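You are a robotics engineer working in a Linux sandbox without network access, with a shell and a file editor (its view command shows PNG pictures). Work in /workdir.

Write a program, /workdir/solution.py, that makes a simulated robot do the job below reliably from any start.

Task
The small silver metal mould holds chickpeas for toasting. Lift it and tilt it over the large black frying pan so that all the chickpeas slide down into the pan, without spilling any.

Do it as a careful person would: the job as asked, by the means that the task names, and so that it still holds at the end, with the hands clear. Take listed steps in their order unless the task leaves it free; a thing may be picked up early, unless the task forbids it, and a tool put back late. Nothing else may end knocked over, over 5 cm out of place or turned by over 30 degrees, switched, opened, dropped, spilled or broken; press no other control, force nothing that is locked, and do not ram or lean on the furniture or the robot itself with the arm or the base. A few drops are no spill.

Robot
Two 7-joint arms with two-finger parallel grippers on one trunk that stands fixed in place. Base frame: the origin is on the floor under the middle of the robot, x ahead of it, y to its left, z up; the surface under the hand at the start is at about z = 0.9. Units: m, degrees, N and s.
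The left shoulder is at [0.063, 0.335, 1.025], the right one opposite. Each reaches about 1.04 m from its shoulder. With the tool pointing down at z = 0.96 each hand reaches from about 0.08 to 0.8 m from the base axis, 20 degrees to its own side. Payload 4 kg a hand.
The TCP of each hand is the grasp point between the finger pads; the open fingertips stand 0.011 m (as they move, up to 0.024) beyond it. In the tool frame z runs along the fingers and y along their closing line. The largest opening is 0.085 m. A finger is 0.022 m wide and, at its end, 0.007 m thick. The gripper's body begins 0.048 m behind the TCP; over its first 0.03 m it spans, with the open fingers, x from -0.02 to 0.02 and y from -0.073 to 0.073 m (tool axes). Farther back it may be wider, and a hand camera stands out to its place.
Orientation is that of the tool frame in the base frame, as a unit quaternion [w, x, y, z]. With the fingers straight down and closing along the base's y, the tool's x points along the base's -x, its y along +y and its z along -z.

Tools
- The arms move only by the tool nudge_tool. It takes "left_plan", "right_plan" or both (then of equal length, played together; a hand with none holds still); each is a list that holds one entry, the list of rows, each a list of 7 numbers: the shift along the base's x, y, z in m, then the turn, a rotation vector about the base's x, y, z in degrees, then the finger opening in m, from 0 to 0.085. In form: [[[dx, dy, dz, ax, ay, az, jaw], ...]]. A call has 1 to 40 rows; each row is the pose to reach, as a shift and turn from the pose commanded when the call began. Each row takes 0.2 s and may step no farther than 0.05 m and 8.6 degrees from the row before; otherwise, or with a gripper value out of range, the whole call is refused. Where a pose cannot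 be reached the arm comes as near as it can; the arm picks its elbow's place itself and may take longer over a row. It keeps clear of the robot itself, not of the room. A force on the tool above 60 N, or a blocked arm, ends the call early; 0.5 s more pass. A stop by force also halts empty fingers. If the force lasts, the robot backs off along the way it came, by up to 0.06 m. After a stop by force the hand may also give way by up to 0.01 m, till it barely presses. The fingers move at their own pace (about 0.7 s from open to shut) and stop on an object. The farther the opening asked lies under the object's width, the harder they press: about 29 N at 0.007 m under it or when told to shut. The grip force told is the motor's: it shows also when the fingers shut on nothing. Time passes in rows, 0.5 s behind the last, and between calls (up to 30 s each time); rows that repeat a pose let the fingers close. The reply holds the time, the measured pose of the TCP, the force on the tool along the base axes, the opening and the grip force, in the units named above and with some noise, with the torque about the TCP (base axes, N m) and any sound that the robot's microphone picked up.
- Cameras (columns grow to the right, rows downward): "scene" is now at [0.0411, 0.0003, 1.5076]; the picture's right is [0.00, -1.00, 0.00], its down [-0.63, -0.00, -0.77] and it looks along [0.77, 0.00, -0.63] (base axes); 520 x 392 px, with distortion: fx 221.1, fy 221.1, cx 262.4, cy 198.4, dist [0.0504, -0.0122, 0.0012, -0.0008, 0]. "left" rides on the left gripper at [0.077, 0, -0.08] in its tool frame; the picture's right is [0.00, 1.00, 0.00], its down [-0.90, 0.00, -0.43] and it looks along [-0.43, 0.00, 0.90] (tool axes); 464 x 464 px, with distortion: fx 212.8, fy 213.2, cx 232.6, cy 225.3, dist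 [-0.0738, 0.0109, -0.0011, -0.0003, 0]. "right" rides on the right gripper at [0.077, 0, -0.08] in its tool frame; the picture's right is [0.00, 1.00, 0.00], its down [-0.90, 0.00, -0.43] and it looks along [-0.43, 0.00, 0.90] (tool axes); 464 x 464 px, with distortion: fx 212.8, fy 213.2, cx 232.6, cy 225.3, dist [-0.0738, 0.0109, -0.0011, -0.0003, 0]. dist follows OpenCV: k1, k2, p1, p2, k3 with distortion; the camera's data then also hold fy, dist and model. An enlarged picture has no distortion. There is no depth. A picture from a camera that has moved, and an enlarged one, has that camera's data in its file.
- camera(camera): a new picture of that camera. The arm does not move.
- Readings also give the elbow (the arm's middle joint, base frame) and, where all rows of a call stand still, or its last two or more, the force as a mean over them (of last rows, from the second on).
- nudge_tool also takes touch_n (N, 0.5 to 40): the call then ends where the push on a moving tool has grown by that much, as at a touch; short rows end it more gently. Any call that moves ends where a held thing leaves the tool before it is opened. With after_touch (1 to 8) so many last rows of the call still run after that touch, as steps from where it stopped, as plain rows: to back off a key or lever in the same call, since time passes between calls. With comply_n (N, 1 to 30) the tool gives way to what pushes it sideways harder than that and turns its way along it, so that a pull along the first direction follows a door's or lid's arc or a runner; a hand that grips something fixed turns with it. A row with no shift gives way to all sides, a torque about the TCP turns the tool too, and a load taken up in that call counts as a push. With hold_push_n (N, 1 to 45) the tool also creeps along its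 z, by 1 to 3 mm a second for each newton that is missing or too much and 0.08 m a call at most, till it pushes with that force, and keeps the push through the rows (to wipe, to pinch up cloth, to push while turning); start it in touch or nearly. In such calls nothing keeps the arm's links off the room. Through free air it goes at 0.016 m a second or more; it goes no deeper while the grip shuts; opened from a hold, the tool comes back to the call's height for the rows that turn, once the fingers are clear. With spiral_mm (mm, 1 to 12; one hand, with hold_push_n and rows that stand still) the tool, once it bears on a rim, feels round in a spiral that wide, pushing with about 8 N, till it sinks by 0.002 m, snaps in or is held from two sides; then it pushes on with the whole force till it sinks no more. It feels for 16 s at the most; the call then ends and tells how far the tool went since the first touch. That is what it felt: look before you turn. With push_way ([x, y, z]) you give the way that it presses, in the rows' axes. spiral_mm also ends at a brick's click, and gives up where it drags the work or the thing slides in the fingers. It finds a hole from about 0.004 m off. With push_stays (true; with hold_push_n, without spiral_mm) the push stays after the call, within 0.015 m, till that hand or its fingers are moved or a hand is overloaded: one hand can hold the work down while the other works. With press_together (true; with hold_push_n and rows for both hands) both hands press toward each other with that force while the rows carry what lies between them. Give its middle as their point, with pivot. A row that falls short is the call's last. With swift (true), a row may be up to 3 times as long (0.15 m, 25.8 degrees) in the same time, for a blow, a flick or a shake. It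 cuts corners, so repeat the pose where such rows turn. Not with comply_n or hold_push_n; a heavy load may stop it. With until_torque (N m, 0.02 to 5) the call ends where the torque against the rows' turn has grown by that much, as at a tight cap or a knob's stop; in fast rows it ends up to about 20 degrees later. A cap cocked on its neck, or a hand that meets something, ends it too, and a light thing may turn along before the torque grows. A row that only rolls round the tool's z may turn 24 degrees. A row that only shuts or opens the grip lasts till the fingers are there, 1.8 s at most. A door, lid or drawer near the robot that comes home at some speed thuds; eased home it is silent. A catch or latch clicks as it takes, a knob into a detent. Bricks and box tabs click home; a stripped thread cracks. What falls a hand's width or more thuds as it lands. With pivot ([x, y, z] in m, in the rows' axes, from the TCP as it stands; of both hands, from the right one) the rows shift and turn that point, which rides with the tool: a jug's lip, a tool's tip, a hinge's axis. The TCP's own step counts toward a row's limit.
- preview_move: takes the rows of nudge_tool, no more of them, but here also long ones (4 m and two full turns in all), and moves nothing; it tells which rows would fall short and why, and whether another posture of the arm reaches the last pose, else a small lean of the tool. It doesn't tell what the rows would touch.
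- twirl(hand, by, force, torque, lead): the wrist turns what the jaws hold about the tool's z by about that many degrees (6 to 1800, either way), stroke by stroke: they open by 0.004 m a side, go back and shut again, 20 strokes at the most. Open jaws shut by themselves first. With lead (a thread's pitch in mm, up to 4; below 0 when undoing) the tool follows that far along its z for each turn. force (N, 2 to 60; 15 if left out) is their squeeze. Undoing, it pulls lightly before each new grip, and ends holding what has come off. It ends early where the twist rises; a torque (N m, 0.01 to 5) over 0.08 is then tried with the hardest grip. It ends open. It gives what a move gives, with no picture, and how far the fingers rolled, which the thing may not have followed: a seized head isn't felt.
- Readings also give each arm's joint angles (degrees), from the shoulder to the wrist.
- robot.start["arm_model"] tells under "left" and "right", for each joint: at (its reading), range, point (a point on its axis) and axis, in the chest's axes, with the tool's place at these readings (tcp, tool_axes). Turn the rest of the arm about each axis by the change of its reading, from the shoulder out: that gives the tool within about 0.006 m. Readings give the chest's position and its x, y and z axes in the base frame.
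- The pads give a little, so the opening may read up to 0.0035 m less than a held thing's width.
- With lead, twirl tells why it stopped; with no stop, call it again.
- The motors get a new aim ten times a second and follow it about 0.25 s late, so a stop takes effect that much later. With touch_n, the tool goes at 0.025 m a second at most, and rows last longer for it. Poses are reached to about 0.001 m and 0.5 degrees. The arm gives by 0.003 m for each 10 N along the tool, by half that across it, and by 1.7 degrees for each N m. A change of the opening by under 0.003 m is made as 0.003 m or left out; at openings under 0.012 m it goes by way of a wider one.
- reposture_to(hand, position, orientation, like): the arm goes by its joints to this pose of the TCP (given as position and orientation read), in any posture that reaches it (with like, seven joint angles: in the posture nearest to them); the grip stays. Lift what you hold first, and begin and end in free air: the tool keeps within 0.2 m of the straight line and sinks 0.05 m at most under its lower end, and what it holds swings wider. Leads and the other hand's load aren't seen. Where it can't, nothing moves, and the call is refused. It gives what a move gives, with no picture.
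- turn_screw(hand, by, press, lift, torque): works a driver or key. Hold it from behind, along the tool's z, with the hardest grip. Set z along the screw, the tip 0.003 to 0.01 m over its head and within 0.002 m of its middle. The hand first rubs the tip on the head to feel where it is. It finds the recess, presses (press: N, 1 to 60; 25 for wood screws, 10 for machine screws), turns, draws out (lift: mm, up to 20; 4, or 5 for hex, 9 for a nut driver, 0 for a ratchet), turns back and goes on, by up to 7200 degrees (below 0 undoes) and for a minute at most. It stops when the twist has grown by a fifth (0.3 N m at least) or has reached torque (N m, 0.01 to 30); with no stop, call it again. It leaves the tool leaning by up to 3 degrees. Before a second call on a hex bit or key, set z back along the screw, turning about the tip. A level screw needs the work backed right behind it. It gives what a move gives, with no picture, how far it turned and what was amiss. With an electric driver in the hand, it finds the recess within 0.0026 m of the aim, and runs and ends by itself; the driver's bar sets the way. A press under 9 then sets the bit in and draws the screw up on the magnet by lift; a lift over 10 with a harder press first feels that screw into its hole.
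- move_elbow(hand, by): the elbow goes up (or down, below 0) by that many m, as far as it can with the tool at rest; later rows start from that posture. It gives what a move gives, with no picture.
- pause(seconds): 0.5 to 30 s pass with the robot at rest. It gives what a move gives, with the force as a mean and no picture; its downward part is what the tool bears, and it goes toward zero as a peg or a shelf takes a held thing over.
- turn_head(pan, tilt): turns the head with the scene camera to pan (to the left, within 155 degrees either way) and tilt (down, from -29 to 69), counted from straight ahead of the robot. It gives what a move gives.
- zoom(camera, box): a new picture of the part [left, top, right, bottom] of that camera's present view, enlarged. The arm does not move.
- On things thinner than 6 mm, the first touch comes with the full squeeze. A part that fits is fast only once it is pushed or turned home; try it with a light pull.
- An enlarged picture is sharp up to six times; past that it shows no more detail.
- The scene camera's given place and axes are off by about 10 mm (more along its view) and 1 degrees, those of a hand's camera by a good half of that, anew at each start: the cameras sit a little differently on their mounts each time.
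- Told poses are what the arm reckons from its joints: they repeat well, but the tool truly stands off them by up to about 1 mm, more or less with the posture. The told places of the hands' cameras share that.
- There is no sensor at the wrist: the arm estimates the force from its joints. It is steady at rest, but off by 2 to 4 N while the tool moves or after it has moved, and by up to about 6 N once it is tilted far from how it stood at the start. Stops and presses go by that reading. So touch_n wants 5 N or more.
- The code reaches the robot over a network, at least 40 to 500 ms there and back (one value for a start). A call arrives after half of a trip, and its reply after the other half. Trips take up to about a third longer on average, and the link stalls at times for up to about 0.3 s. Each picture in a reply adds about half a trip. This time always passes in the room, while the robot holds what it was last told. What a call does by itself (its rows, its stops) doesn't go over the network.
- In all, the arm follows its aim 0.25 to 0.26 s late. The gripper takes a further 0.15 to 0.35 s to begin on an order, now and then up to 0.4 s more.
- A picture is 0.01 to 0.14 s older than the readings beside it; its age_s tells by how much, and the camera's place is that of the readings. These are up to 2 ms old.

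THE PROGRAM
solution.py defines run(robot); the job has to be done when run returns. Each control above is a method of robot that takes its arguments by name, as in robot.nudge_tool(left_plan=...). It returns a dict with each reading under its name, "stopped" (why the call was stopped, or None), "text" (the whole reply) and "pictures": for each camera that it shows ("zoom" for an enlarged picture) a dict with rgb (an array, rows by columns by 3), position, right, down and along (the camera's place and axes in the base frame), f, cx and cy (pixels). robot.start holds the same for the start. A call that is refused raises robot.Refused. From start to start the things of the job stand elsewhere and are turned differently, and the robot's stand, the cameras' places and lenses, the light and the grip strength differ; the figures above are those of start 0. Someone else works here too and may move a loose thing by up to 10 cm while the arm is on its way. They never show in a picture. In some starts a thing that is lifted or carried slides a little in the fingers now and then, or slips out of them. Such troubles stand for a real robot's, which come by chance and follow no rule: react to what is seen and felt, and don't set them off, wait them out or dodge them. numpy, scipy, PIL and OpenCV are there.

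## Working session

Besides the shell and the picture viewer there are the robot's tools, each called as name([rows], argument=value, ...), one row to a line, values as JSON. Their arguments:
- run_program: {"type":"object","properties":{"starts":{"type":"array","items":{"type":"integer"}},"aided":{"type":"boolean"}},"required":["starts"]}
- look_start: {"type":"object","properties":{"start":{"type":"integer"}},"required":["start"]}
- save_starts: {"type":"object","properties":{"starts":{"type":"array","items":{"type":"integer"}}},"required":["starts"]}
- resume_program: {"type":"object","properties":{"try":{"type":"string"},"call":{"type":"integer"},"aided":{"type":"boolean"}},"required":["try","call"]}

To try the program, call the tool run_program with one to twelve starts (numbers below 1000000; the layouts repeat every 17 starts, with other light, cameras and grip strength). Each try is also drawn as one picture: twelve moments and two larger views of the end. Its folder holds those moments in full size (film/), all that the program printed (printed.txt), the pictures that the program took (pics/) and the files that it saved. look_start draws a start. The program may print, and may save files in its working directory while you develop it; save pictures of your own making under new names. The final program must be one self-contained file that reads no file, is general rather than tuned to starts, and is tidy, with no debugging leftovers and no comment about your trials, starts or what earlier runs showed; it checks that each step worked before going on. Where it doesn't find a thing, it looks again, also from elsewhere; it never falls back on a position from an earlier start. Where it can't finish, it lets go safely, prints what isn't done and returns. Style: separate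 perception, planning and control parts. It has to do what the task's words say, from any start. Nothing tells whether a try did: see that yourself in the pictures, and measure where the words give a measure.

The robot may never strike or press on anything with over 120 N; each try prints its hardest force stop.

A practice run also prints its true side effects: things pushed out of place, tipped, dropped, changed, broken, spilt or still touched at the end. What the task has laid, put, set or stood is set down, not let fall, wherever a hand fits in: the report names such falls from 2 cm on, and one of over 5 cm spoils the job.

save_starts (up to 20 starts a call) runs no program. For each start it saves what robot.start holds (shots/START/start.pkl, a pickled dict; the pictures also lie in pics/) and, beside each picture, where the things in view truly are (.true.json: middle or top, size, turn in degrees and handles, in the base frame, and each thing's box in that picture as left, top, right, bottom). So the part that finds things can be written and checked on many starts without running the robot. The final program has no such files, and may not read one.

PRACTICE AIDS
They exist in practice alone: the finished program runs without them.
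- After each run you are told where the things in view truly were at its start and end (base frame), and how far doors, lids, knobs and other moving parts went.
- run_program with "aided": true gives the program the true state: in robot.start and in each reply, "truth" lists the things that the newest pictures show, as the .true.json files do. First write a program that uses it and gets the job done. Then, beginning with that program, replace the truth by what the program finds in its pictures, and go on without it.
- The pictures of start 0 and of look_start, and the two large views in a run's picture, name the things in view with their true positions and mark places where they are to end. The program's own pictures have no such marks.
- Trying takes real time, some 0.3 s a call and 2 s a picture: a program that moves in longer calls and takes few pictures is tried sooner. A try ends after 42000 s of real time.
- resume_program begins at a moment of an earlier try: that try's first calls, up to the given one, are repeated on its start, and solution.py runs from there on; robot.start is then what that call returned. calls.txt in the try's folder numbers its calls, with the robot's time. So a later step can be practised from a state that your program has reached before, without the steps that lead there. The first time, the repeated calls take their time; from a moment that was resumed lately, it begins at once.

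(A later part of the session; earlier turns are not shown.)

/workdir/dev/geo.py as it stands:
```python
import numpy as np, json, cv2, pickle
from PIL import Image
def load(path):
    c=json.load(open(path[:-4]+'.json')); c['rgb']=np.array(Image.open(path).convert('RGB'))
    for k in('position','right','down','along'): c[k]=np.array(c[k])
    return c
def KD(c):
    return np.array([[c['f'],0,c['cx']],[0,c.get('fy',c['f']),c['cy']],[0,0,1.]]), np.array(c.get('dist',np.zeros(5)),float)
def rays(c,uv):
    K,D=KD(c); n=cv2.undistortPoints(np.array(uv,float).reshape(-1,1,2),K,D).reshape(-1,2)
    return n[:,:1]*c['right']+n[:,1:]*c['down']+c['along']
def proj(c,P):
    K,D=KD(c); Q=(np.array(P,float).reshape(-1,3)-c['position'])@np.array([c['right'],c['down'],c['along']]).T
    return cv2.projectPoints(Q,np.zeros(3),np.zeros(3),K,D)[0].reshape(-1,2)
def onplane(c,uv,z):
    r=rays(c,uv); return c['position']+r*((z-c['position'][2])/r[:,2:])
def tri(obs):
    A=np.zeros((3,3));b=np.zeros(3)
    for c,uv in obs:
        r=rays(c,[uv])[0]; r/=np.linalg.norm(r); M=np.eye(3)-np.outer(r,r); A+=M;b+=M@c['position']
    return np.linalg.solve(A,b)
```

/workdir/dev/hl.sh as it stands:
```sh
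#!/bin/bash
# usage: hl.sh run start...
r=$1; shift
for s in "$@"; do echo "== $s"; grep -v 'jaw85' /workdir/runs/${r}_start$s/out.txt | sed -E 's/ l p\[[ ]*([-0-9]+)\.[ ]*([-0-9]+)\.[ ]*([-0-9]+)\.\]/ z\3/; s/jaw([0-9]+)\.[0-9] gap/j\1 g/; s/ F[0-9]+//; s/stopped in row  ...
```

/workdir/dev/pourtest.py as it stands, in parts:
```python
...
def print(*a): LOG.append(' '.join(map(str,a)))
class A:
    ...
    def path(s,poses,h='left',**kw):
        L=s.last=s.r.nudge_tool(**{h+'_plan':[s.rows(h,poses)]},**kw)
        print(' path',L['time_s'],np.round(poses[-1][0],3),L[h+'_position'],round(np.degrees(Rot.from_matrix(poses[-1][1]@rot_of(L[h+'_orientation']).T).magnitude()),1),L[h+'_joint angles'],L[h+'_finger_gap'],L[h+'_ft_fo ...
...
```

run_program(starts=[2,5,11,20,22,31,33,35,36,40,8,14], aided=true)

```text
start 2: the program ran to its end; ended at 116 s after 66 calls; force stops 0; side effects: none; picture: runs/027_start2/film.png
truly, at the start (base frame, m): flan mould middle [0.526, 0.39, 0.924], turned -162.0 degrees; large frying pan middle [0.787, -0.283, 0.951], turned -98.0 degrees; oven function knob middle [0.362, -0.223, 0.8], turned to 0.0 degrees (shut 0.0, open 180.0); dishwasher delay button middle [0.338, 0.176, 0.783], slid to -0.0 (shut 0.0, open 0.002); dishwasher half load button middle [0.338, 0.139, 0.783], slid to -0.0 (shut 0.0, open 0.002); oven temperature knob middle [0.362, -0.293, 0.8], turned to 0.0 degrees (shut 0.0, open 275.0)
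truly, at the end (base frame, m): flan mould middle [0.526, 0.393, 0.924], turned -166.0 degrees; large frying pan middle [0.787, -0.283, 0.951], turned -98.0 degrees; sponge middle [0.41, -0.75, 0.916]; saucepan middle [0.551, -0.402, 0.967], turned 75.0 degrees; tongs arm middle [0.826, 0.439, 0.996], turned to 0.2 degrees (shut 0.0, open 18.0); dishwasher quick button middle [0.338, 0.373, 0.783], slid to -0.0 (shut 0.0, open 0.002); dishwasher intensive button middle [0.338, 0.405, 0.783], slid to -0.0 (shut 0.0, open 0.002); kitchen tongs middle [0.854, 0.432, 1.02], turned 167.0 degrees; front right ring knob middle [0.362, -0.58, 0.8], turned to 0.0 degrees (shut 0.0, open 240.0); dishwasher auto button middle [0.338, 0.437, 0.783], slid to -0.0 (shut 0.0, open 0.002); back right ring knob middle [0.362, -0.511, 0.8], turned to 0.0 degrees (shut 0.0, open 240.0); dishwasher eco button middle [0.338, 0.469, 0.783], slid to -0.0 (shut 0.0, open 0.002); nylon scraper middle [0.841, 0.509, 1.011], turned 73.0 degrees; microwave door middle [0.528, -0.934, 1.051], turned to 0.0 degrees (shut 0.0, open 100.0); dishwasher delay button middle [0.338, 0.176, 0.783], slid to -0.0 (shut 0.0, open 0.002); wooden fork middle [0.852, 0.526, 1.029], turned 88.0 degrees
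truly, parts that move: oven function knob turns from 0 (shut) to 180 (open) degrees: 0 at the start, 0 to 0 on the way, 0 at the end; dishwasher delay button slides from 0 (shut) to 2 (open) mm: -0 at the start, -0 to -0 on the way, -0 at the end; dishwasher half load button slides from 0 (shut) to 2 (open) mm: -0 at the start, -0 to -0 on the way, -0 at the end; oven temperature knob turns from 0 (shut) to 275 (open) degrees: 0 at the start, 0 to 0 on the way, 0 at the end; front right ring knob turns from 0 (shut) to 240 (open) degrees: 0 at the start, 0 to 0 on the way, 0 at the end; back right ring knob turns from 0 (shut) to 240 (open) degrees: 0 at the start, 0 to 0 on the way, 0 at the end; microwave door turns from 0 (shut) to 100 (open) degrees: 0 at the start, 0 to 0 on the way, 0 at the end; back left ring knob turns from 0 (shut) to 240 (open) degrees: 0 at the start, 0 to 0 on the way, 0 at the end
pan err [ 1.5 -6.1 -1.8] refit [-0.9 -3.3 -0.2]
debug shift [0. 0.]
debug shift [-3.  0.]
debug 20.9 0.00
The mould is empty and the chickpeas lie in the pan.

start 5: the program ran to its end; ended at 108 s after 55 calls; force stops 0; side effects: none; picture: runs/027_start5/film.png
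truly, at the start (base frame, m): flan mould middle [0.497, 0.347, 0.924], turned 130.0 degrees; large frying pan middle [0.787, -0.283, 0.951], turned -98.0 degrees; oven function knob middle [0.362, -0.223, 0.8], turned to 0.0 degrees (shut 0.0, open 180.0); dishwasher start button middle [0.338, 0.041, 0.783], slid to -0.0 (shut 0.0, open 0.002); oven temperature knob middle [0.362, -0.293, 0.8], turned to 0.0 degrees (shut 0.0, open 275.0)
truly, at the end (base frame, m): flan mould middle [0.495, 0.347, 0.924], turned 120.0 degrees; large frying pan middle [0.787, -0.283, 0.951], turned -98.0 degrees; sponge middle [0.41, -0.75, 0.916]; saucepan middle [0.551, -0.402, 0.967], turned 75.0 degrees; tongs arm middle [0.826, 0.439, 0.996], turned to 0.2 degrees (shut 0.0, open 18.0); dishwasher quick button middle [0.338, 0.373, 0.783], slid to -0.0 (shut 0.0, open 0.002); dishwasher intensive button middle [0.338, 0.405, 0.783], slid to -0.0 (shut 0.0, open 0.002); kitchen tongs middle [0.854, 0.432, 1.02], turned 167.0 degrees; front right ring knob middle [0.362, -0.58, 0.8], turned to 0.0 degrees (shut 0.0, open 240.0); dishwasher auto button middle [0.338, 0.437, 0.783], slid to -0.0 (shut 0.0, open 0.002); microwave door middle [0.528, -0.934, 1.051], turned to 0.0 degrees (shut 0.0, open 100.0); back right ring knob middle [0.362, -0.511, 0.8], turned to 0.0 degrees (shut 0.0, open 240.0); dishwasher eco button middle [0.338, 0.469, 0.783], slid to -0.0 (shut 0.0, open 0.002); nylon scraper middle [0.841, 0.509, 1.011], turned 73.0 degrees; dishwasher delay button middle [0.338, 0.176, 0.783], slid to -0.0 (shut 0.0, open 0.002); wooden fork middle [0.852, 0.526, 1.029], turned 88.0 degrees
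truly, parts that move: oven function knob turns from 0 (shut) to 180 (open) degrees: 0 at the start, 0 to 0 on the way, 0 at the end; dishwasher start button slides from 0 (shut) to 2 (open) mm: -0 at the start, -0 to -0 on the way, -0 at the end; oven temperature knob turns from 0 (shut) to 275 (open) degrees: 0 at the start, 0 to 0 on the way, 0 at the end; front right ring knob turns from 0 (shut) to 240 (open) degrees: 0 at the start, 0 to 0 on the way, 0 at the end; microwave door turns from 0 (shut) to 100 (open) degrees: 0 at the start, 0 to 0 on the way, 0 at the end; back right ring knob turns from 0 (shut) to 240 (open) degrees: 0 at the start, 0 to 0 on the way, 0 at the end; back left ring knob turns from 0 (shut) to 240 (open) degrees: 0 at the start, 0 to 0 on the way, 0 at the end; tongs arm turns from 0 (shut) to 18 (open) degrees: 0.2 at the start, 0.2 to 0.2 on the way, 0.2 at the end
pan err [-4.8 -6.9  1.1] refit [-3.9 -5.6 -0.7]
debug shift [0. 0.]
debug shift [-3.  0.]
debug 21.2 0.00
The mould is empty and the chickpeas lie in the pan.

start 11: the program ran to its end; ended at 127 s after 81 calls; force stops 0; side effects: flanera tipped; picture: runs/027_start11/film.png
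truly, at the start (base frame, m): flan mould middle [0.61, 0.135, 0.924], turned 4.0 degrees; large frying pan middle [0.787, -0.283, 0.951], turned -98.0 degrees; saucepan middle [0.551, -0.402, 0.967], turned 75.0 degrees; oven function knob middle [0.362, -0.223, 0.8], turned to 0.0 degrees (shut 0.0, open 180.0)
truly, at the end (base frame, m): flan mould middle [0.642, 0.113, 0.929], turned 28.0 degrees; large frying pan middle [0.787, -0.283, 0.951], turned -98.0 degrees; sponge middle [0.41, -0.75, 0.916]; saucepan middle [0.551, -0.402, 0.967], turned 75.0 degrees; front right ring knob middle [0.362, -0.58, 0.8], turned to 0.0 degrees (shut 0.0, open 240.0); back right ring knob middle [0.362, -0.511, 0.8], turned to 0.0 degrees (shut 0.0, open 240.0)
truly, parts that move: oven function knob turns from 0 (shut) to 180 (open) degrees: 0 at the start, 0 to 0 on the way, 0 at the end; front right ring knob turns from 0 (shut) to 240 (open) degrees: 0 at the start, 0 to 0 on the way, 0 at the end; back right ring knob turns from 0 (shut) to 240 (open) degrees: 0 at the start, 0 to 0 on the way, 0 at the end; tongs arm turns from 0 (shut) to 18 (open) degrees: 0.2 at the start, 0.2 to 0.2 on the way, 0.2 at the end; dishwasher quick button slides from 0 (shut) to 2 (open) mm: -0 at the start, -0 to -0 on the way, -0 at the end; dishwasher intensive button slides from 0 (shut) to 2 (open) mm: -0 at the start, -0 to -0 on the way, -0 at the end; dishwasher auto button slides from 0 (shut) to 2 (open) mm: -0 at the start, -0 to -0 on the way, -0 at the end; dishwasher eco button slides from 0 (shut) to 2 (open) mm: -0 at the start, -0 to -0 on the way, -0 at the end
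pan err [-4.  -3.9  3.1] refit [-4.6 -2.9  4. ]
debug shift [ 0. -0.]
debug shift [-3.  0.]
Setback: the mould is not where it was expected.
Could not go on: the mould is not to be seen standing on the counter.
Not done: the chickpeas have not all been poured.
Not done: the mould has not been seen standing in its place again.
debug 19.3 0.61

start 20: the program ran to its end; ended at 128 s after 57 calls; force stops 0; side effects: none; picture: runs/027_start20/film.png
truly, at the start (base frame, m): flan mould middle [0.44, 0.217, 0.924], turned -99.0 degrees; large frying pan middle [0.837, -0.283, 0.951], turned -98.0 degrees; oven function knob middle [0.412, -0.223, 0.8], turned to 0.0 degrees (shut 0.0, open 180.0); dishwasher half load button middle [0.388, 0.139, 0.783], slid to -0.0 (shut 0.0, open 0.002); dishwasher delay button middle [0.388, 0.176, 0.783], slid to -0.0 (shut 0.0, open 0.002); dishwasher start button middle [0.388, 0.041, 0.783], slid to -0.0 (shut 0.0, open 0.002); oven temperature knob middle [0.412, -0.293, 0.8], turned to 0.0 degrees (shut 0.0, open 275.0)
truly, at the end (base frame, m): flan mould middle [0.44, 0.219, 0.924], turned -84.0 degrees; large frying pan middle [0.837, -0.283, 0.951], turned -98.0 degrees; sponge middle [0.46, -0.75, 0.916]; dishwasher quick button middle [0.388, 0.373, 0.783], slid to -0.0 (shut 0.0, open 0.002); dishwasher intensive button middle [0.388, 0.405, 0.783], slid to -0.0 (shut 0.0, open 0.002); dishwasher auto button middle [0.388, 0.437, 0.783], slid to -0.0 (shut 0.0, open 0.002); dishwasher eco button middle [0.388, 0.469, 0.783], slid to -0.0 (shut 0.0, open 0.002); saucepan middle [0.601, -0.402, 0.967], turned 75.0 degrees; dishwasher delay button middle [0.388, 0.176, 0.783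], slid to -0.0 (shut 0.0, open 0.002); front right ring knob middle [0.412, -0.58, 0.8], turned to 0.0 degrees (shut 0.0, open 240.0); dishwasher power button middle [0.388, 0.513, 0.783], slid to -0.0 (shut 0.0, open 0.002); back right ring knob middle [0.412, -0.511, 0.8], turned to 0.0 degrees (shut 0.0, open 240.0); dishwasher half load button middle [0.388, 0.139, 0.783], slid to -0.0 (shut 0.0, open 0.002); tongs arm middle [0.876, 0.439, 0.996], turned to 0.2 degrees (shut 0.0, open 18.0); back left ring knob middle [0.412, -0.442, 0.8], turned to 0.0 degrees (shut 0.0, open 240.0)
truly, parts that move: oven function knob turns from 0 (shut) to 180 (open) degrees: 0 at the start, 0 to 0 on the way, 0 at the end; dishwasher half load button slides from 0 (shut) to 2 (open) mm: -0 at the start, -0 to -0 on the way, -0 at the end; dishwasher delay button slides from 0 (shut) to 2 (open) mm: -0 at the start, -0 to -0 on the way, -0 at the end; dishwasher start button slides from 0 (shut) to 2 (open) mm: -0 at the start, -0 to -0 on the way, -0 at the end; oven temperature knob turns from 0 (shut) to 275 (open) degrees: 0 at the start, 0 to 0 on the way, 0 at the end; front right ring knob turns from 0 (shut) to 240 (open) degrees: 0 at the start, 0 to 0 on the way, 0 at the end; back right ring knob turns from 0 (shut) to 240 (open) degrees: 0 at the start, 0 to 0 on the way, 0 at the end; back left ring knob turns from 0 (shut) to 240 (open) degrees: 0 at the start, 0 to 0 on the way, 0 at the end
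pan err [ 2.2 -7.1 -0.6] refit [-1.3 -3.8  1.1]
debug shift [0. 0.]
debug shift [0. 0.]
debug 21.5 0.00
The mould is empty and the chickpeas lie in the pan.

start 22: the program ran to its end; ended at 197 s after 110 calls; force stops 0; side effects: flanera tipped; picture: runs/027_start22/film.png
truly, at the start (base frame, m): flan mould middle [0.497, 0.347, 0.924], turned 130.0 degrees; large frying pan middle [0.787, -0.283, 0.951], turned -98.0 degrees; oven function knob middle [0.362, -0.223, 0.8], turned to 0.0 degrees (shut 0.0, open 180.0); dishwasher delay button middle [0.338, 0.176, 0.783], slid to -0.0 (shut 0.0, open 0.002); dishwasher half load button middle [0.338, 0.139, 0.783], slid to -0.0 (shut 0.0, open 0.002); oven temperature knob middle [0.362, -0.293, 0.8], turned to 0.0 degrees (shut 0.0, open 275.0); saucepan middle [0.551, -0.402, 0.967], turned 75.0 degrees; dishwasher start button middle [0.338, 0.041, 0.783], slid to -0.0 (shut 0.0, open 0.002)
truly, at the end (base frame, m): flan mould middle [0.525, 0.31, 0.929], turned 37.0 degrees; large frying pan middle [0.787, -0.283, 0.951], turned -98.0 degrees; sponge middle [0.41, -0.75, 0.916]; saucepan middle [0.551, -0.402, 0.967], turned 75.0 degrees; front right ring knob middle [0.362, -0.58, 0.8], turned to 0.0 degrees (shut 0.0, open 240.0); back right ring knob middle [0.362, -0.511, 0.8], turned to 0.0 degrees (shut 0.0, open 240.0); dishwasher power button middle [0.338, 0.513, 0.783], slid to -0.0 (shut 0.0, open 0.002); back left ring knob middle [0.362, -0.442, 0.8], turned to 0.0 degrees (shut 0.0, open 240.0); dishwasher eco button middle [0.338, 0.469, 0.783], slid to -0.0 (shut 0.0, open 0.002); microwave door middle [0.528, -0.934, 1.051], turned to 0.0 degrees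 (shut 0.0, open 100.0); dishwasher auto button middle [0.338, 0.437, 0.783], slid to -0.0 (shut 0.0, open 0.002)
truly, parts that move: oven function knob turns from 0 (shut) to 180 (open) degrees: 0 at the start, 0 to 0 on the way, 0 at the end; dishwasher delay button slides from 0 (shut) to 2 (open) mm: -0 at the start, -0 to -0 on the way, -0 at the end; dishwasher half load button slides from 0 (shut) to 2 (open) mm: -0 at the start, -0 to -0 on the way, -0 at the end; oven temperature knob turns from 0 (shut) to 275 (open) degrees: 0 at the start, 0 to 0 on the way, 0 at the end; dishwasher start button slides from 0 (shut) to 2 (open) mm: -0 at the start, -0 to -0 on the way, -0 at the end; front right ring knob turns from 0 (shut) to 240 (open) degrees: 0 at the start, 0 to 0 on the way, 0 at the end; back right ring knob turns from 0 (shut) to 240 (open) degrees: 0 at the start, 0 to 0 on the way, 0 at the end; back left ring knob turns from 0 (shut) to 240 (open) degrees: 0 at the start, 0 to 0 on the way, 0 at the end
pan err [-4.1 -4.9  2. ] refit [ 0.2 -4.  -1.4]
debug shift [0. 0.]
debug shift [-3.  0.]
Setback: the mould is not between the fingers.
Setback: the mould is not where it was expected.
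Setback: the mould is not where it was expected.
Could not go on: the mould is not to be seen standing on the counter.
Not done: the chickpeas have not all been poured.
Not done: the mould has not been seen standing in its place again.
debug 16.8 0.00

start 31: the program ran to its end; ended at 155 s after 78 calls; force stops 0; side effects: flanera tipped; picture: runs/027_start31/film.png
truly, at the start (base frame, m): flan mould middle [0.646, 0.161, 0.924], turned -115.0 degrees; large frying pan middle [0.837, -0.333, 0.951], turned -98.0 degrees; oven function knob middle [0.412, -0.273, 0.8], turned to 0.0 degrees (shut 0.0, open 180.0); oven temperature knob middle [0.412, -0.343, 0.8], turned to 0.0 degrees (shut 0.0, open 275.0)
truly, at the end (base frame, m): flan mould middle [0.577, 0.124, 0.929], turned 132.0 degrees; large frying pan middle [0.837, -0.333, 0.951], turned -98.0 degrees; saucepan middle [0.601, -0.452, 0.967], turned 75.0 degrees; back right ring knob middle [0.412, -0.561, 0.8], turned to 0.0 degrees (shut 0.0, open 240.0); sponge middle [0.46, -0.8, 0.916]; back left ring knob middle [0.412, -0.492, 0.8], turned to 0.0 degrees (shut 0.0, open 240.0); front right ring knob middle [0.412, -0.63, 0.8], turned to 0.0 degrees (shut 0.0, open 240.0); front left ring knob middle [0.412, -0.423, 0.8], turned to 0.0 degrees (shut 0.0, open 240.0)
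truly, parts that move: oven function knob turns from 0 (shut) to 180 (open) degrees: 0 at the start, 0 to 0 on the way, 0 at the end; oven temperature knob turns from 0 (shut) to 275 (open) degrees: 0 at the start, 0 to 0 on the way, 0 at the end; back right ring knob turns from 0 (shut) to 240 (open) degrees: 0 at the start, 0 to 0 on the way, 0 at the end; back left ring knob turns from 0 (shut) to 240 (open) degrees: 0 at the start, 0 to 0 on the way, 0 at the end; front right ring knob turns from 0 (shut) to 240 (open) degrees: 0 at the start, 0 to 0 on the way, 0 at the end; front left ring knob turns from 0 (shut) to 240 (open) degrees: 0 at the start, 0 to 0 on the way, 0 at the end; dishwasher quick button slides from 0 (shut) to 2 (open) mm: -0 at the start, -0 to -0 on the way, -0 at the end; dishwasher intensive button slides from 0 (shut) to 2 (open) mm: -0 at the start, -0 to -0 on the way, -0 at the end
pan err [-6.  -4.3  3.3] refit [-4.7 -3.5  2.5]
debug shift [0. 0.]
debug shift [-3.  3.]
Setback: the mould is not between the fingers.
Could not go on: the mould is not to be seen standing on the counter.
Not done: the chickpeas have not all been poured.
Not done: the mould has not been seen standing in its place again.
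debug 16.1 0.00

start 33: the program ran to its end; ended at 118 s after 58 calls; force stops 0; side effects: none; picture: runs/027_start33/film.png
truly, at the start (base frame, m): flan mould middle [0.659, 0.317, 0.924], turned -168.0 degrees; large frying pan middle [0.837, -0.283, 0.951], turned -98.0 degrees; oven function knob middle [0.412, -0.223, 0.8], turned to 0.0 degrees (shut 0.0, open 180.0); dishwasher power button middle [0.388, 0.513, 0.783], slid to -0.0 (shut 0.0, open 0.002); oven temperature knob middle [0.412, -0.293, 0.8], turned to 0.0 degrees (shut 0.0, open 275.0)
truly, at the end (base frame, m): flan mould middle [0.66, 0.317, 0.924], turned -152.0 degrees; large frying pan middle [0.837, -0.283, 0.951], turned -98.0 degrees; sponge middle [0.46, -0.75, 0.916]; dishwasher quick button middle [0.388, 0.373, 0.783], slid to -0.0 (shut 0.0, open 0.002); dishwasher intensive button middle [0.388, 0.405, 0.783], slid to -0.0 (shut 0.0, open 0.002); dishwasher auto button middle [0.388, 0.437, 0.783], slid to -0.0 (shut 0.0, open 0.002); saucepan middle [0.601, -0.402, 0.967], turned 75.0 degrees; dishwasher eco button middle [0.388, 0.469, 0.783], slid to -0.0 (shut 0.0, open 0.002); dishwasher delay button middle [0.388, 0.176, 0.783], slid to -0.0 (shut 0.0, open 0.002); front right ring knob middle [0.412, -0.58, 0.8], turned to 0.0 degrees (shut 0.0, open 240.0); dishwasher power button middle [0.388, 0.513, 0.783], slid to -0.0 (shut 0.0, open 0.002); back right ring knob middle [0.412, -0.511, 0.8], turned to 0.0 degrees (shut 0.0, open 240.0); dishwasher half load button middle [0.388, 0.139, 0.783], slid to -0.0 (shut 0.0, open 0.002); tongs arm middle [0.876, 0.439, 0.996], turned to 0.2 degrees (shut 0.0, open 18.0); back left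 ring knob middle [0.412, -0.442, 0.8], turned to 0.0 degrees (shut 0.0, open 240.0)
truly, parts that move: oven function knob turns from 0 (shut) to 180 (open) degrees: 0 at the start, 0 to 0 on the way, 0 at the end; dishwasher power button slides from 0 (shut) to 2 (open) mm: -0 at the start, -0 to -0 on the way, -0 at the end; oven temperature knob turns from 0 (shut) to 275 (open) degrees: 0 at the start, 0 to 0 on the way, 0 at the end; front right ring knob turns from 0 (shut) to 240 (open) degrees: 0 at the start, 0 to 0 on the way, 0 at the end; back right ring knob turns from 0 (shut) to 240 (open) degrees: 0 at the start, 0 to 0 on the way, 0 at the end; back left ring knob turns from 0 (shut) to 240 (open) degrees: 0 at the start, 0 to 0 on the way, 0 at the end; dishwasher eco button slides from 0 (shut) to 2 (open) mm: -0 at the start, -0 to -0 on the way, -0 at the end; dishwasher quick button slides from 0 (shut) to 2 (open) mm: -0 at the start, -0 to -0 on the way, -0 at the end
pan err [-2.5 -3.8  1.4] refit [-2.1 -1.9  1.4]
debug shift [-0.  0.]
debug shift [-3.  3.]
debug 19.2 0.00
The mould is empty and the chickpeas lie in the pan.

start 35: the program ran to its end; ended at 123 s after 59 calls; force stops 0; side effects: none; picture: runs/027_start35/film.png
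truly, at the start (base frame, m): flan mould middle [0.481, 0.423, 0.924], turned 116.0 degrees; large frying pan middle [0.787, -0.233, 0.951], turned -98.0 degrees; oven function knob middle [0.362, -0.173, 0.8], turned to 0.0 degrees (shut 0.0, open 180.0); dishwasher delay button middle [0.338, 0.226, 0.783], slid to -0.0 (shut 0.0, open 0.002); dishwasher half load button middle [0.338, 0.189, 0.783], slid to -0.0 (shut 0.0, open 0.002); dishwasher quick button middle [0.338, 0.423, 0.783], slid to -0.0 (shut 0.0, open 0.002); dishwasher start button middle [0.338, 0.091, 0.783], slid to -0.0 (shut 0.0, open 0.002)
truly, at the end (base frame, m): flan mould middle [0.477, 0.426, 0.924], turned 133.0 degrees; large frying pan middle [0.787, -0.233, 0.951], turned -98.0 degrees; sponge middle [0.41, -0.7, 0.916]; microwave door middle [0.528, -0.884, 1.051], turned to 0.0 degrees (shut 0.0, open 100.0); saucepan middle [0.551, -0.352, 0.967], turned 75.0 degrees; dishwasher quick button middle [0.338, 0.423, 0.783], slid to -0.0 (shut 0.0, open 0.002); tongs arm middle [0.826, 0.489, 0.996], turned to 0.2 degrees (shut 0.0, open 18.0); dishwasher delay button middle [0.338, 0.226, 0.783], slid to -0.0 (shut 0.0, open 0.002); dishwasher intensive button middle [0.338, 0.455, 0.783], slid to -0.0 (shut 0.0, open 0.002); front right ring knob middle [0.362, -0.53, 0.8], turned to 0.0 degrees (shut 0.0, open 240.0); kitchen tongs middle [0.854, 0.482, 1.02], turned 167.0 degrees; dishwasher half load button middle [0.338, 0.189, 0.783], slid to -0.0 (shut 0.0, open 0.002); dishwasher auto button middle [0.338, 0.487, 0.783], slid to -0.0 (shut 0.0, open 0.002); dishwasher eco button middle [0.338, 0.519, 0.783], slid to -0.0 (shut 0.0, open 0.002); back right ring knob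 middle [0.362, -0.461, 0.8], turned to 0.0 degrees (shut 0.0, open 240.0); hood light button middle [0.65, -0.471, 1.506], slid to -0.0 (shut 0.0, open 0.002)
truly, parts that move: oven function knob turns from 0 (shut) to 180 (open) degrees: 0 at the start, 0 to 0 on the way, 0 at the end; dishwasher delay button slides from 0 (shut) to 2 (open) mm: -0 at the start, -0 to -0 on the way, -0 at the end; dishwasher half load button slides from 0 (shut) to 2 (open) mm: -0 at the start, -0 to -0 on the way, -0 at the end; dishwasher quick button slides from 0 (shut) to 2 (open) mm: -0 at the start, -0 to -0 on the way, -0 at the end; dishwasher start button slides from 0 (shut) to 2 (open) mm: -0 at the start, -0 to -0 on the way, -0 at the end; microwave door turns from 0 (shut) to 100 (open) degrees: 0 at the start, 0 to 0 on the way, 0 at the end; front right ring knob turns from 0 (shut) to 240 (open) degrees: 0 at the start, 0 to 0 on the way, 0 at the end; back right ring knob turns from 0 (shut) to 240 (open) degrees: 0 at the start, 0 to 0 on the way, 0 at the end
pan err [-1.9 -3.1  3.6] refit [-2.2 -2.9  3.4]
debug shift [0. 0.]
debug shift [-7.  3.]
debug 18.6 0.03
The mould is empty and the chickpeas lie in the pan.

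start 36: the program ran to its end; ended at 109 s after 54 calls; force stops 0; side effects: none; picture: runs/027_start36/film.png
truly, at the start (base frame, m): flan mould middle [0.526, 0.39, 0.924], turned -162.0 degrees; large frying pan middle [0.787, -0.283, 0.951], turned -98.0 degrees; oven function knob middle [0.362, -0.223, 0.8], turned to 0.0 degrees (shut 0.0, open 180.0); dishwasher delay button middle [0.338, 0.176, 0.783], slid to -0.0 (shut 0.0, open 0.002); dishwasher half load button middle [0.338, 0.139, 0.783], slid to -0.0 (shut 0.0, open 0.002); oven temperature knob middle [0.362, -0.293, 0.8], turned to 0.0 degrees (shut 0.0, open 275.0); dishwasher start button middle [0.338, 0.041, 0.783], slid to -0.0 (shut 0.0, open 0.002)
truly, at the end (base frame, m): flan mould middle [0.526, 0.388, 0.924], turned -173.0 degrees; large frying pan middle [0.787, -0.283, 0.951], turned -98.0 degrees; sponge middle [0.41, -0.75, 0.916]; saucepan middle [0.551, -0.402, 0.967], turned 75.0 degrees; tongs arm middle [0.826, 0.439, 0.996], turned to 0.2 degrees (shut 0.0, open 18.0); dishwasher quick button middle [0.338, 0.373, 0.783], slid to -0.0 (shut 0.0, open 0.002); kitchen tongs middle [0.854, 0.432, 1.02], turned 167.0 degrees; dishwasher intensive button middle [0.338, 0.405, 0.783], slid to -0.0 (shut 0.0, open 0.002); front right ring knob middle [0.362, -0.58, 0.8], turned to 0.0 degrees (shut 0.0, open 240.0); dishwasher auto button middle [0.338, 0.437, 0.783], slid to -0.0 (shut 0.0, open 0.002); back right ring knob middle [0.362, -0.511, 0.8], turned to 0.0 degrees (shut 0.0, open 240.0); microwave door middle [0.528, -0.934, 1.051], turned to 0.0 degrees (shut 0.0, open 100.0); dishwasher eco button middle [0.338, 0.469, 0.783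], slid to -0.0 (shut 0.0, open 0.002); nylon scraper middle [0.841, 0.509, 1.011], turned 73.0 degrees; dishwasher delay button middle [0.338, 0.176, 0.783], slid to -0.0 (shut 0.0, open 0.002); wooden fork middle [0.852, 0.526, 1.029], turned 88.0 degrees
truly, parts that move: oven function knob turns from 0 (shut) to 180 (open) degrees: 0 at the start, 0 to 0 on the way, 0 at the end; dishwasher delay button slides from 0 (shut) to 2 (open) mm: -0 at the start, -0 to -0 on the way, -0 at the end; dishwasher half load button slides from 0 (shut) to 2 (open) mm: -0 at the start, -0 to -0 on the way, -0 at the end; oven temperature knob turns from 0 (shut) to 275 (open) degrees: 0 at the start, 0 to 0 on the way, 0 at the end; dishwasher start button slides from 0 (shut) to 2 (open) mm: -0 at the start, -0 to -0 on the way, -0 at the end; front right ring knob turns from 0 (shut) to 240 (open) degrees: 0 at the start, 0 to 0 on the way, 0 at the end; back right ring knob turns from 0 (shut) to 240 (open) degrees: 0 at the start, 0 to 0 on the way, 0 at the end; microwave door turns from 0 (shut) to 100 (open) degrees: 0 at the start, 0 to 0 on the way, 0 at the end
pan err [ 2.3 -5.5  1. ] refit [ 0.4 -2.7  2.1]
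debug shift [ 3. -3.]
debug shift [-3.  0.]
debug 23.3 0.19
The mould is empty and the chickpeas lie in the pan.

start 40: the program ran to its end; ended at 118 s after 60 calls; force stops 0; side effects: none; picture: runs/027_start40/film.png
truly, at the start (base frame, m): flan mould middle [0.579, 0.17, 0.924], turned 20.0 degrees; large frying pan middle [0.737, -0.283, 0.951], turned -98.0 degrees; oven function knob middle [0.312, -0.223, 0.8], turned to 0.0 degrees (shut 0.0, open 180.0); saucepan middle [0.501, -0.402, 0.967], turned 75.0 degrees; dishwasher half load button middle [0.288, 0.139, 0.783], slid to -0.0 (shut 0.0, open 0.002); dishwasher delay button middle [0.288, 0.176, 0.783], slid to -0.0 (shut 0.0, open 0.002); oven temperature knob middle [0.312, -0.293, 0.8], turned to 0.0 degrees (shut 0.0, open 275.0); dishwasher start button middle [0.288, 0.041, 0.783], slid to -0.0 (shut 0.0, open 0.002)
truly, at the end (base frame, m): flan mould middle [0.579, 0.172, 0.924], turned 0.0 degrees; large frying pan middle [0.737, -0.283, 0.951], turned -98.0 degrees; sponge middle [0.36, -0.75, 0.916]; saucepan middle [0.501, -0.402, 0.967], turned 75.0 degrees; tongs arm middle [0.776, 0.439, 0.996], turned to 0.2 degrees (shut 0.0, open 18.0); kitchen tongs middle [0.804, 0.432, 1.02], turned 167.0 degrees; nylon scraper middle [0.791, 0.509, 1.011], turned 73.0 degrees; nylon serving spoon middle [0.84, 0.457, 1.044], turned -53.0 degrees; wooden fork middle [0.802, 0.526, 1.029], turned 88.0 degrees; front right ring knob middle [0.312, -0.58, 0.8], turned to 0.0 degrees (shut 0.0, open 240.0); plastic cooking spoon middle [0.825, 0.537, 1.047], turned 101.0 degrees; back right ring knob middle [0.312, -0.511, 0.8], turned to 0.0 degrees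 (shut 0.0, open 240.0); salt jar middle [0.838, 0.367, 0.959], turned -90.0 degrees; wooden spatula middle [0.864, 0.47, 1.067], turned -27.0 degrees; utensil crock middle [0.815, 0.493, 0.97], turned -90.0 degrees; dishwasher quick button middle [0.288, 0.373, 0.783], slid to -0.0 (shut 0.0, open 0.002)
truly, parts that move: oven function knob turns from 0 (shut) to 180 (open) degrees: 0 at the start, 0 to 0 on the way, 0 at the end; dishwasher half load button slides from 0 (shut) to 2 (open) mm: -0 at the start, -0 to -0 on the way, -0 at the end; dishwasher delay button slides from 0 (shut) to 2 (open) mm: -0 at the start, -0 to -0 on the way, -0 at the end; oven temperature knob turns from 0 (shut) to 275 (open) degrees: 0 at the start, 0 to 0 on the way, 0 at the end; dishwasher start button slides from 0 (shut) to 2 (open) mm: -0 at the start, -0 to -0 on the way, -0 at the end; microwave door turns from 0 (shut) to 100 (open) degrees: 0 at the start, 0 to 0 on the way, 0 at the end; dishwasher power button slides from 0 (shut) to 2 (open) mm: -0 at the start, -0 to -0 on the way, -0 at the end; dishwasher eco button slides from 0 (shut) to 2 (open) mm: -0 at the start, -0 to -0 on the way, -0 at the end
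pan err [-4.3 -0.2  5.5] refit [-3.5 -2.3  5. ]
debug shift [0. 0.]
debug shift [-3.  0.]
debug 20.8 0.00
The mould is empty and the chickpeas lie in the pan.

start 8: the program ran to its end; ended at 106 s after 54 calls; force stops 0; side effects: none; picture: runs/027_start8/film.png
truly, at the start (base frame, m): flan mould middle [0.33, 0.142, 0.924], turned -46.0 degrees; large frying pan middle [0.737, -0.233, 0.951], turned -98.0 degrees; saucepan middle [0.501, -0.352, 0.967], turned 75.0 degrees; oven function knob middle [0.312, -0.173, 0.8], turned to 0.0 degrees (shut 0.0, open 180.0); oven temperature knob middle [0.312, -0.243, 0.8], turned to 0.0 degrees (shut 0.0, open 275.0); dishwasher half load button middle [0.288, 0.189, 0.783], slid to -0.0 (shut 0.0, open 0.002); dishwasher delay button middle [0.288, 0.226, 0.783], slid to -0.0 (shut 0.0, open 0.002); front left ring knob middle [0.312, -0.323, 0.8], turned to 0.0 degrees (shut 0.0, open 240.0); dishwasher start button middle [0.288, 0.091, 0.783], slid to -0.0 (shut 0.0, open 0.002)
truly, at the end (base frame, m): flan mould middle [0.329, 0.142, 0.924], turned -51.0 degrees; large frying pan middle [0.737, -0.233, 0.951], turned -98.0 degrees; sponge middle [0.36, -0.7, 0.916]; tongs arm middle [0.776, 0.489, 0.996], turned to 0.2 degrees (shut 0.0, open 18.0); saucepan middle [0.501, -0.352, 0.967], turned 75.0 degrees; kitchen tongs middle [0.804, 0.482, 1.02], turned 167.0 degrees; nylon serving spoon middle [0.84, 0.507, 1.044], turned -53.0 degrees; nylon scraper middle [0.791, 0.56, 1.011], turned 73.0 degrees; front right ring knob middle [0.312, -0.53, 0.8], turned to 0.0 degrees (shut 0.0, open 240.0); microwave door middle [0.478, -0.884, 1.051], turned to 0.0 degrees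 (shut 0.0, open 100.0); tongs lock ring middle [0.877, 0.465, 1.156], slid to 0.0 (shut 0.0, open 0.006); back right ring knob middle [0.312, -0.461, 0.8], turned to 0.0 degrees (shut 0.0, open 240.0); wooden fork middle [0.802, 0.576, 1.029], turned 88.0 degrees; salt jar middle [0.838, 0.417, 0.959], turned -90.0 degrees; dishwasher quick button middle [0.288, 0.423, 0.783], slid to -0.0 (shut 0.0, open 0.002); wooden spatula middle [0.864, 0.52, 1.067], turned -27.0 degrees
truly, parts that move: oven function knob turns from 0 (shut) to 180 (open) degrees: 0 at the start, 0 to 0 on the way, 0 at the end; oven temperature knob turns from 0 (shut) to 275 (open) degrees: 0 at the start, 0 to 0 on the way, 0 at the end; dishwasher half load button slides from 0 (shut) to 2 (open) mm: -0 at the start, -0 to -0 on the way, -0 at the end; dishwasher delay button slides from 0 (shut) to 2 (open) mm: -0 at the start, -0 to -0 on the way, -0 at the end; front left ring knob turns from 0 (shut) to 240 (open) degrees: 0 at the start, 0 to 0 on the way, 0 at the end; dishwasher start button slides from 0 (shut) to 2 (open) mm: -0 at the start, -0 to -0 on the way, -0 at the end; front right ring knob turns from 0 (shut) to 240 (open) degrees: 0 at the start, 0 to 0 on the way, 0 at the end; microwave door turns from 0 (shut) to 100 (open) degrees: 0 at the start, 0 to 0 on the way, 0 at the end
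pan err [-0.7 -9.2 -1.4] refit [-3.3 -2.9 -0.1]
debug shift [0. 0.]
debug shift [-3.  0.]
debug 22.4 0.00
The mould is empty and the chickpeas lie in the pan.

start 14: the program ran to its end; ended at 130 s after 54 calls; force stops 0; side effects: none; picture: runs/027_start14/film.png
truly, at the start (base frame, m): flan mould middle [0.646, 0.161, 0.924], turned -115.0 degrees; large frying pan middle [0.837, -0.333, 0.951], turned -98.0 degrees; oven function knob middle [0.412, -0.273, 0.8], turned to 0.0 degrees (shut 0.0, open 180.0); dishwasher delay button middle [0.388, 0.126, 0.783], slid to -0.0 (shut 0.0, open 0.002); dishwasher half load button middle [0.388, 0.089, 0.783], slid to -0.0 (shut 0.0, open 0.002); oven temperature knob middle [0.412, -0.343, 0.8], turned to 0.0 degrees (shut 0.0, open 275.0)
truly, at the end (base frame, m): flan mould middle [0.648, 0.161, 0.924], turned -108.0 degrees; large frying pan middle [0.837, -0.333, 0.951], turned -98.0 degrees; dishwasher quick button middle [0.388, 0.323, 0.783], slid to -0.0 (shut 0.0, open 0.002); dishwasher intensive button middle [0.388, 0.355, 0.783], slid to -0.0 (shut 0.0, open 0.002); dishwasher auto button middle [0.388, 0.387, 0.783], slid to -0.0 (shut 0.0, open 0.002); dishwasher eco button middle [0.388, 0.419, 0.783], slid to -0.0 (shut 0.0, open 0.002); saucepan middle [0.601, -0.452, 0.967], turned 75.0 degrees; dishwasher power button middle [0.388, 0.463, 0.783], slid to -0.0 (shut 0.0, open 0.002); sponge middle [0.46, -0.8, 0.916]; back right ring knob middle [0.412, -0.561, 0.8], turned to 0.0 degrees (shut 0.0, open 240.0); tongs arm middle [0.876, 0.389, 0.996], turned to 0.2 degrees (shut 0.0, open 18.0); back left ring knob middle [0.412, -0.492, 0.8], turned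 to 0.0 degrees (shut 0.0, open 240.0); front right ring knob middle [0.412, -0.63, 0.8], turned to 0.0 degrees (shut 0.0, open 240.0); dishwasher delay button middle [0.388, 0.126, 0.783], slid to -0.0 (shut 0.0, open 0.002); kitchen tongs middle [0.904, 0.382, 1.02], turned 167.0 degrees; front left ring knob middle [0.412, -0.423, 0.8], turned to 0.0 degrees (shut 0.0, open 240.0)
truly, parts that move: oven function knob turns from 0 (shut) to 180 (open) degrees: 0 at the start, 0 to 0 on the way, 0 at the end; dishwasher delay button slides from 0 (shut) to 2 (open) mm: -0 at the start, -0 to -0 on the way, -0 at the end; dishwasher half load button slides from 0 (shut) to 2 (open) mm: -0 at the start, -0 to -0 on the way, -0 at the end; oven temperature knob turns from 0 (shut) to 275 (open) degrees: 0 at the start, 0 to 0 on the way, 0 at the end; back right ring knob turns from 0 (shut) to 240 (open) degrees: 0 at the start, 0 to 0 on the way, 0 at the end; back left ring knob turns from 0 (shut) to 240 (open) degrees: 0 at the start, 0 to 0 on the way, 0 at the end; front right ring knob turns from 0 (shut) to 240 (open) degrees: 0 at the start, 0 to 0 on the way, 0 at the end; front left ring knob turns from 0 (shut) to 240 (open) degrees: 0 at the start, 0 to 0 on the way, 0 at the end
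pan err [-2.9 -2.   1.9] refit [-2.8 -1.3  1.8]
debug shift [0. 0.]
debug shift [-3.  0.]
debug 20.2 0.00
The mould is empty and the chickpeas lie in the pan.
```

```bash
cd /workdir && cp dev/v3.py solution.py; dev/hl.sh 027 11 22 31 | cut -c1-1600;  for s in 2 5 20 33 35 36 40; do dev/hl.sh 027 $s | tail -1 | tr '|' '\n' | awk '{k=$5; if(k!=p) printf "%s|",$0; p=k}'; echo " <- $s"; done; for s in 11 22 31; do grep -A3 'jaw5\|jaw4\|jaw3' runs/027_start$s/out.txt | grep jaw85 | tail -3 | cut -c1-100; done
```

```text
== 11
57 z928 u19 j54 g63.6 m[-2,-1,3] t1 y1|58 z948 u19 j54 g63.6 m[-2,-1,2] t1 y1|61 z1091 u19 j54 g63.3 m[-8,-1,-0] t16 y-1|63 z1115 u19 j54 g63.3 m[-8,1,-0] t16 y-1|67 z1045 u48 j54 g63.3 m[-8,0,-1] t46 y12|71 z980 u77 j54 g63.3 m[-7,-1,-1] t75 y-14|74 z987 u127 j54 g62.4 m[-6,-0,1] t123 y-14|80 z1060 u19 j54 g62.4 m[-5,0,1] t14 y-1|82 z1114 u19 j54 g60.8 m[-1,0,0] t13 y-1|85 z1091 u19 j54 g60.8 m[-1,0,-0] t13 y-1|87 z953 u19 j54 g61.3 m[-3,0,-0] t15 y-1|90 z936 u19 j54 g53.5 m[ 5,2,31] t76 y-12 STOP7|91 z926 u19 j54 g53.2 m[15,1,28] t76 y-15|
== 22
55 z928 u19 j54 g63.4 m[-2,-0,3] t2 y-2|56 z948 u19 j54 g63.4 m[-2,0,2] t2 y-2|58 z1090 u19 j54 g63.4 m[-8,-1,0] t16 y0|62 z1113 u19 j54 g61.2 m[-3,-1,1] t16 y0|67 z1044 u48 j54 g61.2 m[-3,-0,1] t46 y2|71 z978 u77 j54 g61.2 m[-4,1,1] t75 y4|73 z985 u127 j54 g61.2 m[-3,1,1] t124 y2|79 z1059 u19 j54 g61.2 m[-3,-0,1] t16 y0|81 z1114 u19 j54 g61.2 m[-3,-0,1] t16 y0|86 z1090 u19 j54 g61.2 m[-4,0,1] t16 y-0|88 z953 u19 j54 g51.8 m[-9,2,54] t3 y-8 STOP7|90 z953 u19 j42 g42.8 m[-11,4,58] t0 y-6|140 z927 u19 j54 g63.4 m[-2,0,3] t2 y-2|141 z947 u19 j54 g63.4 m[-2,0,2] t2 y-2|143 z1090 u19 j54 g63.4 m[-2,-1,2] t2 y-2|144 z1090 u19 j54 g63.4 m[-2,0,2] t2 y-2|146 z953 u19 j54 g63.4 m[-2,1,2] t2 y-2|149 z925 u19 j54 g51.8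 m[18,3,33] t76 y-17|
== 31
68 z928 u19 j54 g64.0 m[-3,0,5] t0 y2|69 z948 u19 j54 g64.0 m[-2,0,4] t0 y2|72 z1090 u19 j54 g64.0 m[-2,0,5] t0 y1|76 z1115 u19 j54 g64.0 m[-2,0,4] t0 y2|81 z1046 u44 j54 g64.0 m[-2,1,4] t30 y17|87 z982 u76 j54 g62.0 m[ 1,-0,3] t67 y-19|91 z995 u130 j54 g62.0 m[1,1,3] t118 y-29|97 z1061 u19 j54 g62.0 m[ 1,-0,3] t2 y2|99 z1114 u19 j54 g59.2 m[5,1,1] t6 y2|101 z1116 u19 j50 g59.2 m[5,0,2] t6 y2|104 z1089 u19 j50 g59.2 m[5,0,1] t6 y1|105 z1007 u19 j50 g44.0 m[27,-1,5] t34 y8 STOP5|107 z1007 u19 j35 g34.8 m[30,-2,9] t34 y5|
55 z927 u19 j54 g64.4 m[-3,1,-1] t3 y-5|59 z927 u19 j54 g64.9 m[-4,0,-1] t0 y-3|67 z928 u19 j54 g64.4 m[-4,0,-1] t0 y-2|71 z927 u19 j54 g64.9 m[-3,-0,-1] t0 y-4|75 z1090 u19 j54 g65.5 m[-15,-1,3] t2 y-0|79 z1111 u19 j54 g64.9 m[-10,-2,2] t4 y-0|83 z1039 u49 j54 g64.4 m[-9,-3,2] t37 y21|98 z1110 u19 j54 g63.9 m[-7,-4,1] t9 y0|| <- 2
58 z928 u19 j54 g64.0 m[-3,-0,-0] t2 y-3|62 z1090 u19 j54 g63.2 m[-8,1,-4] t16 y-1|66 z1113 u19 j54 g62.4 m[-5,-0,-3] t16 y-1|85 z1058 u19 j54 g61.2 m[-2,-2,-2] t15 y0|91 z1090 u19 j54 g58.8 m[ 3,-1,-3] t14 y-1|| <- 5
69 z928 u19 j54 g69.2 m[-4,0,1] t0 y16|74 z928 u19 j54 g63.8 m[-4,-0,2] t0 y-0|78 z1090 u19 j54 g63.5 m[-9,-0,-3] t16 y0|84 z1112 u19 j54 g62.7 m[-7,-1,-3] t15 y0|97 z990 u130 j54 g60.4 m[-1,0,-2] t125 y5|| <- 20
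61 z927 u19 j54 g68.8 m[-3,0,2] t0 y16|66 z927 u19 j54 g63.6 m[-2,-0,3] t0 y1|75 z1113 u19 j54 g61.2 m[2,0,0] t2 y0|79 z1042 u45 j54 g58.8 m[ 6,-0,-1] t33 y15|| <- 33
62 z928 u19 j54 g68.0 m[-4,2,2] t0 y14|68 z928 u19 j54 g63.6 m[-3,1,2] t0 y1|77 z1116 u19 j54 g61.2 m[0,1,1] t2 y0|81 z1045 u48 j54 g59.6 m[4,2,0] t36 y9|91 z986 u127 j50 g57.2 m[12,-0,-1] t116 y12|98 z1060 u19 j50 g56.8 m[ 8,1,-1] t6 y-0|105 z1090 u19 j50 g55.5 m[11,1,-2] t9 y1|| <- 35
59 z928 u19 j54 g63.9 m[-4,-0,1] t0 y-3|79 z984 u127 j54 g63.6 m[-2,-0,0] t109 y-9|85 z1059 u19 j54 g62.7 m[-0,2,-0] t6 y-2|| <- 36
59 z928 u19 j54 g70.7 m[-4,0,2] t0 y-23|65 z928 u19 j54 g68.4 m[-3,1,3] t0 y13|71 z929 u19 j54 g64.0 m[-4,-0,2] t0 y-0|75 z1090 u19 j54 g62.4 m[-1,-0,0] t2 y0|102 z1090 u19 j54 g60.3 m[ 3,0,-0] t5 y0|| <- 40
93.8 l p[609. 135. 924.] up19 jaw85.0 gap84.8 F0 m[ 17. -11.  34.] t82 y-18 
95.7 l p[ 590.  159. 1011.] up19 jaw85.0 gap84.8 F0 m[-55. -11.  92.] t82 y-18 
96.9 l p[ 590.  158. 1011.] up19 jaw85.0 gap84.8 F0 m[-55. -11.  91.] t82 y-18 
151.4 l p[497. 345. 925.] up19 jaw85.0 gap85.3 F0 m[19. -8. 41.] t82 y22 
153.4 l p[ 482.  372. 1013.] up19 jaw85.0 gap85.3 F0 m[-55.  -7.  98.] t82 y22 
154.6 l p[ 482.  372. 1013.] up19 jaw85.0 gap85.3 F0 m[-55.  -8.  98.] t82 y22 
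109.7 l p[ 645.  160. 1007.] up19 jaw85.0 gap84.8 F0 m[-78.  69.   9.] t79 y1 
111.0 l p[ 645.  160. 1027.] up19 jaw85.0 gap84.8 F0 m[-100.   74.   13.] t82 y1 
112.9 l p[ 645.  160. 1090.] up19 jaw85.0 gap84.8 F0 m[-159.   74.   33.] t82 y1 
```

```bash
cd /workdir && python - <<'E'
import cv2,numpy as np,glob,sys,json
sys.path.insert(0,'dev')
from geo import *
ims=[]
for s,P in (('11',(.642,.113,.929)),('22',(.525,.31,.929)),('31',(.577,.124,.929))):
    fs=sorted(glob.glob(f'runs/027_start{s}/pics/*.png'))
    print(s,[f.split('/')[-1][:-4] for f in fs[-26:]])
    f=[f for f in fs if 'left' in f][-1]; ims.append(cv2.resize(cv2.imread(f),(400,400)))
    f=[f for f in fs if 'scene' in f][-6 if s!='31' else -6]; c=load(f); u,v=proj(c,P)[0].astype(int)
    im=cv2.imread(f)[max(v-40,0):v+40,max(u-40,0):u+40]; ims.append(cv2.resize(im,(400,400),interpolation=cv2.INTER_CUBIC))
cv2.imwrite('/tmp/a.png',np.vstack([np.hstack(ims[0::2]),np.hstack(ims[1::2])]))
E
```

```text
11 ['041_zoom', '045_scene', '046_zoom', '061_left', '069_scene', '070_zoom', '071_zoom', '072_zoom', '074_scene', '075_zoom', '076_zoom', '077_zoom', '079_scene', '080_zoom', '081_zoom', '082_zoom', '084_scene', '085_zoom', '086_zoom', '087_zoom', '089_scene', '090_zoom', '091_zoom', '092_zoom', '094_scene', '095_zoom']
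22 ['076_left', '079_left', '091_left', '096_left', '104_scene', '105_zoom', '106_zoom', '107_zoom', '109_scene', '110_zoom', '111_zoom', '112_zoom', '114_scene', '115_zoom', '116_zoom', '117_zoom', '119_scene', '120_zoom', '121_zoom', '122_zoom', '124_scene', '125_zoom', '126_zoom', '127_zoom', '129_scene', '130_zoom']
31 ['041_scene', '042_zoom', '046_scene', '047_zoom', '067_scene', '068_zoom', '069_zoom', '070_zoom', '072_scene', '073_zoom', '074_zoom', '075_zoom', '077_scene', '078_zoom', '079_zoom', '080_zoom', '082_scene', '083_zoom', '084_zoom', '085_zoom', '087_scene', '088_zoom', '089_zoom', '090_zoom', '092_scene', '093_zoom']
```

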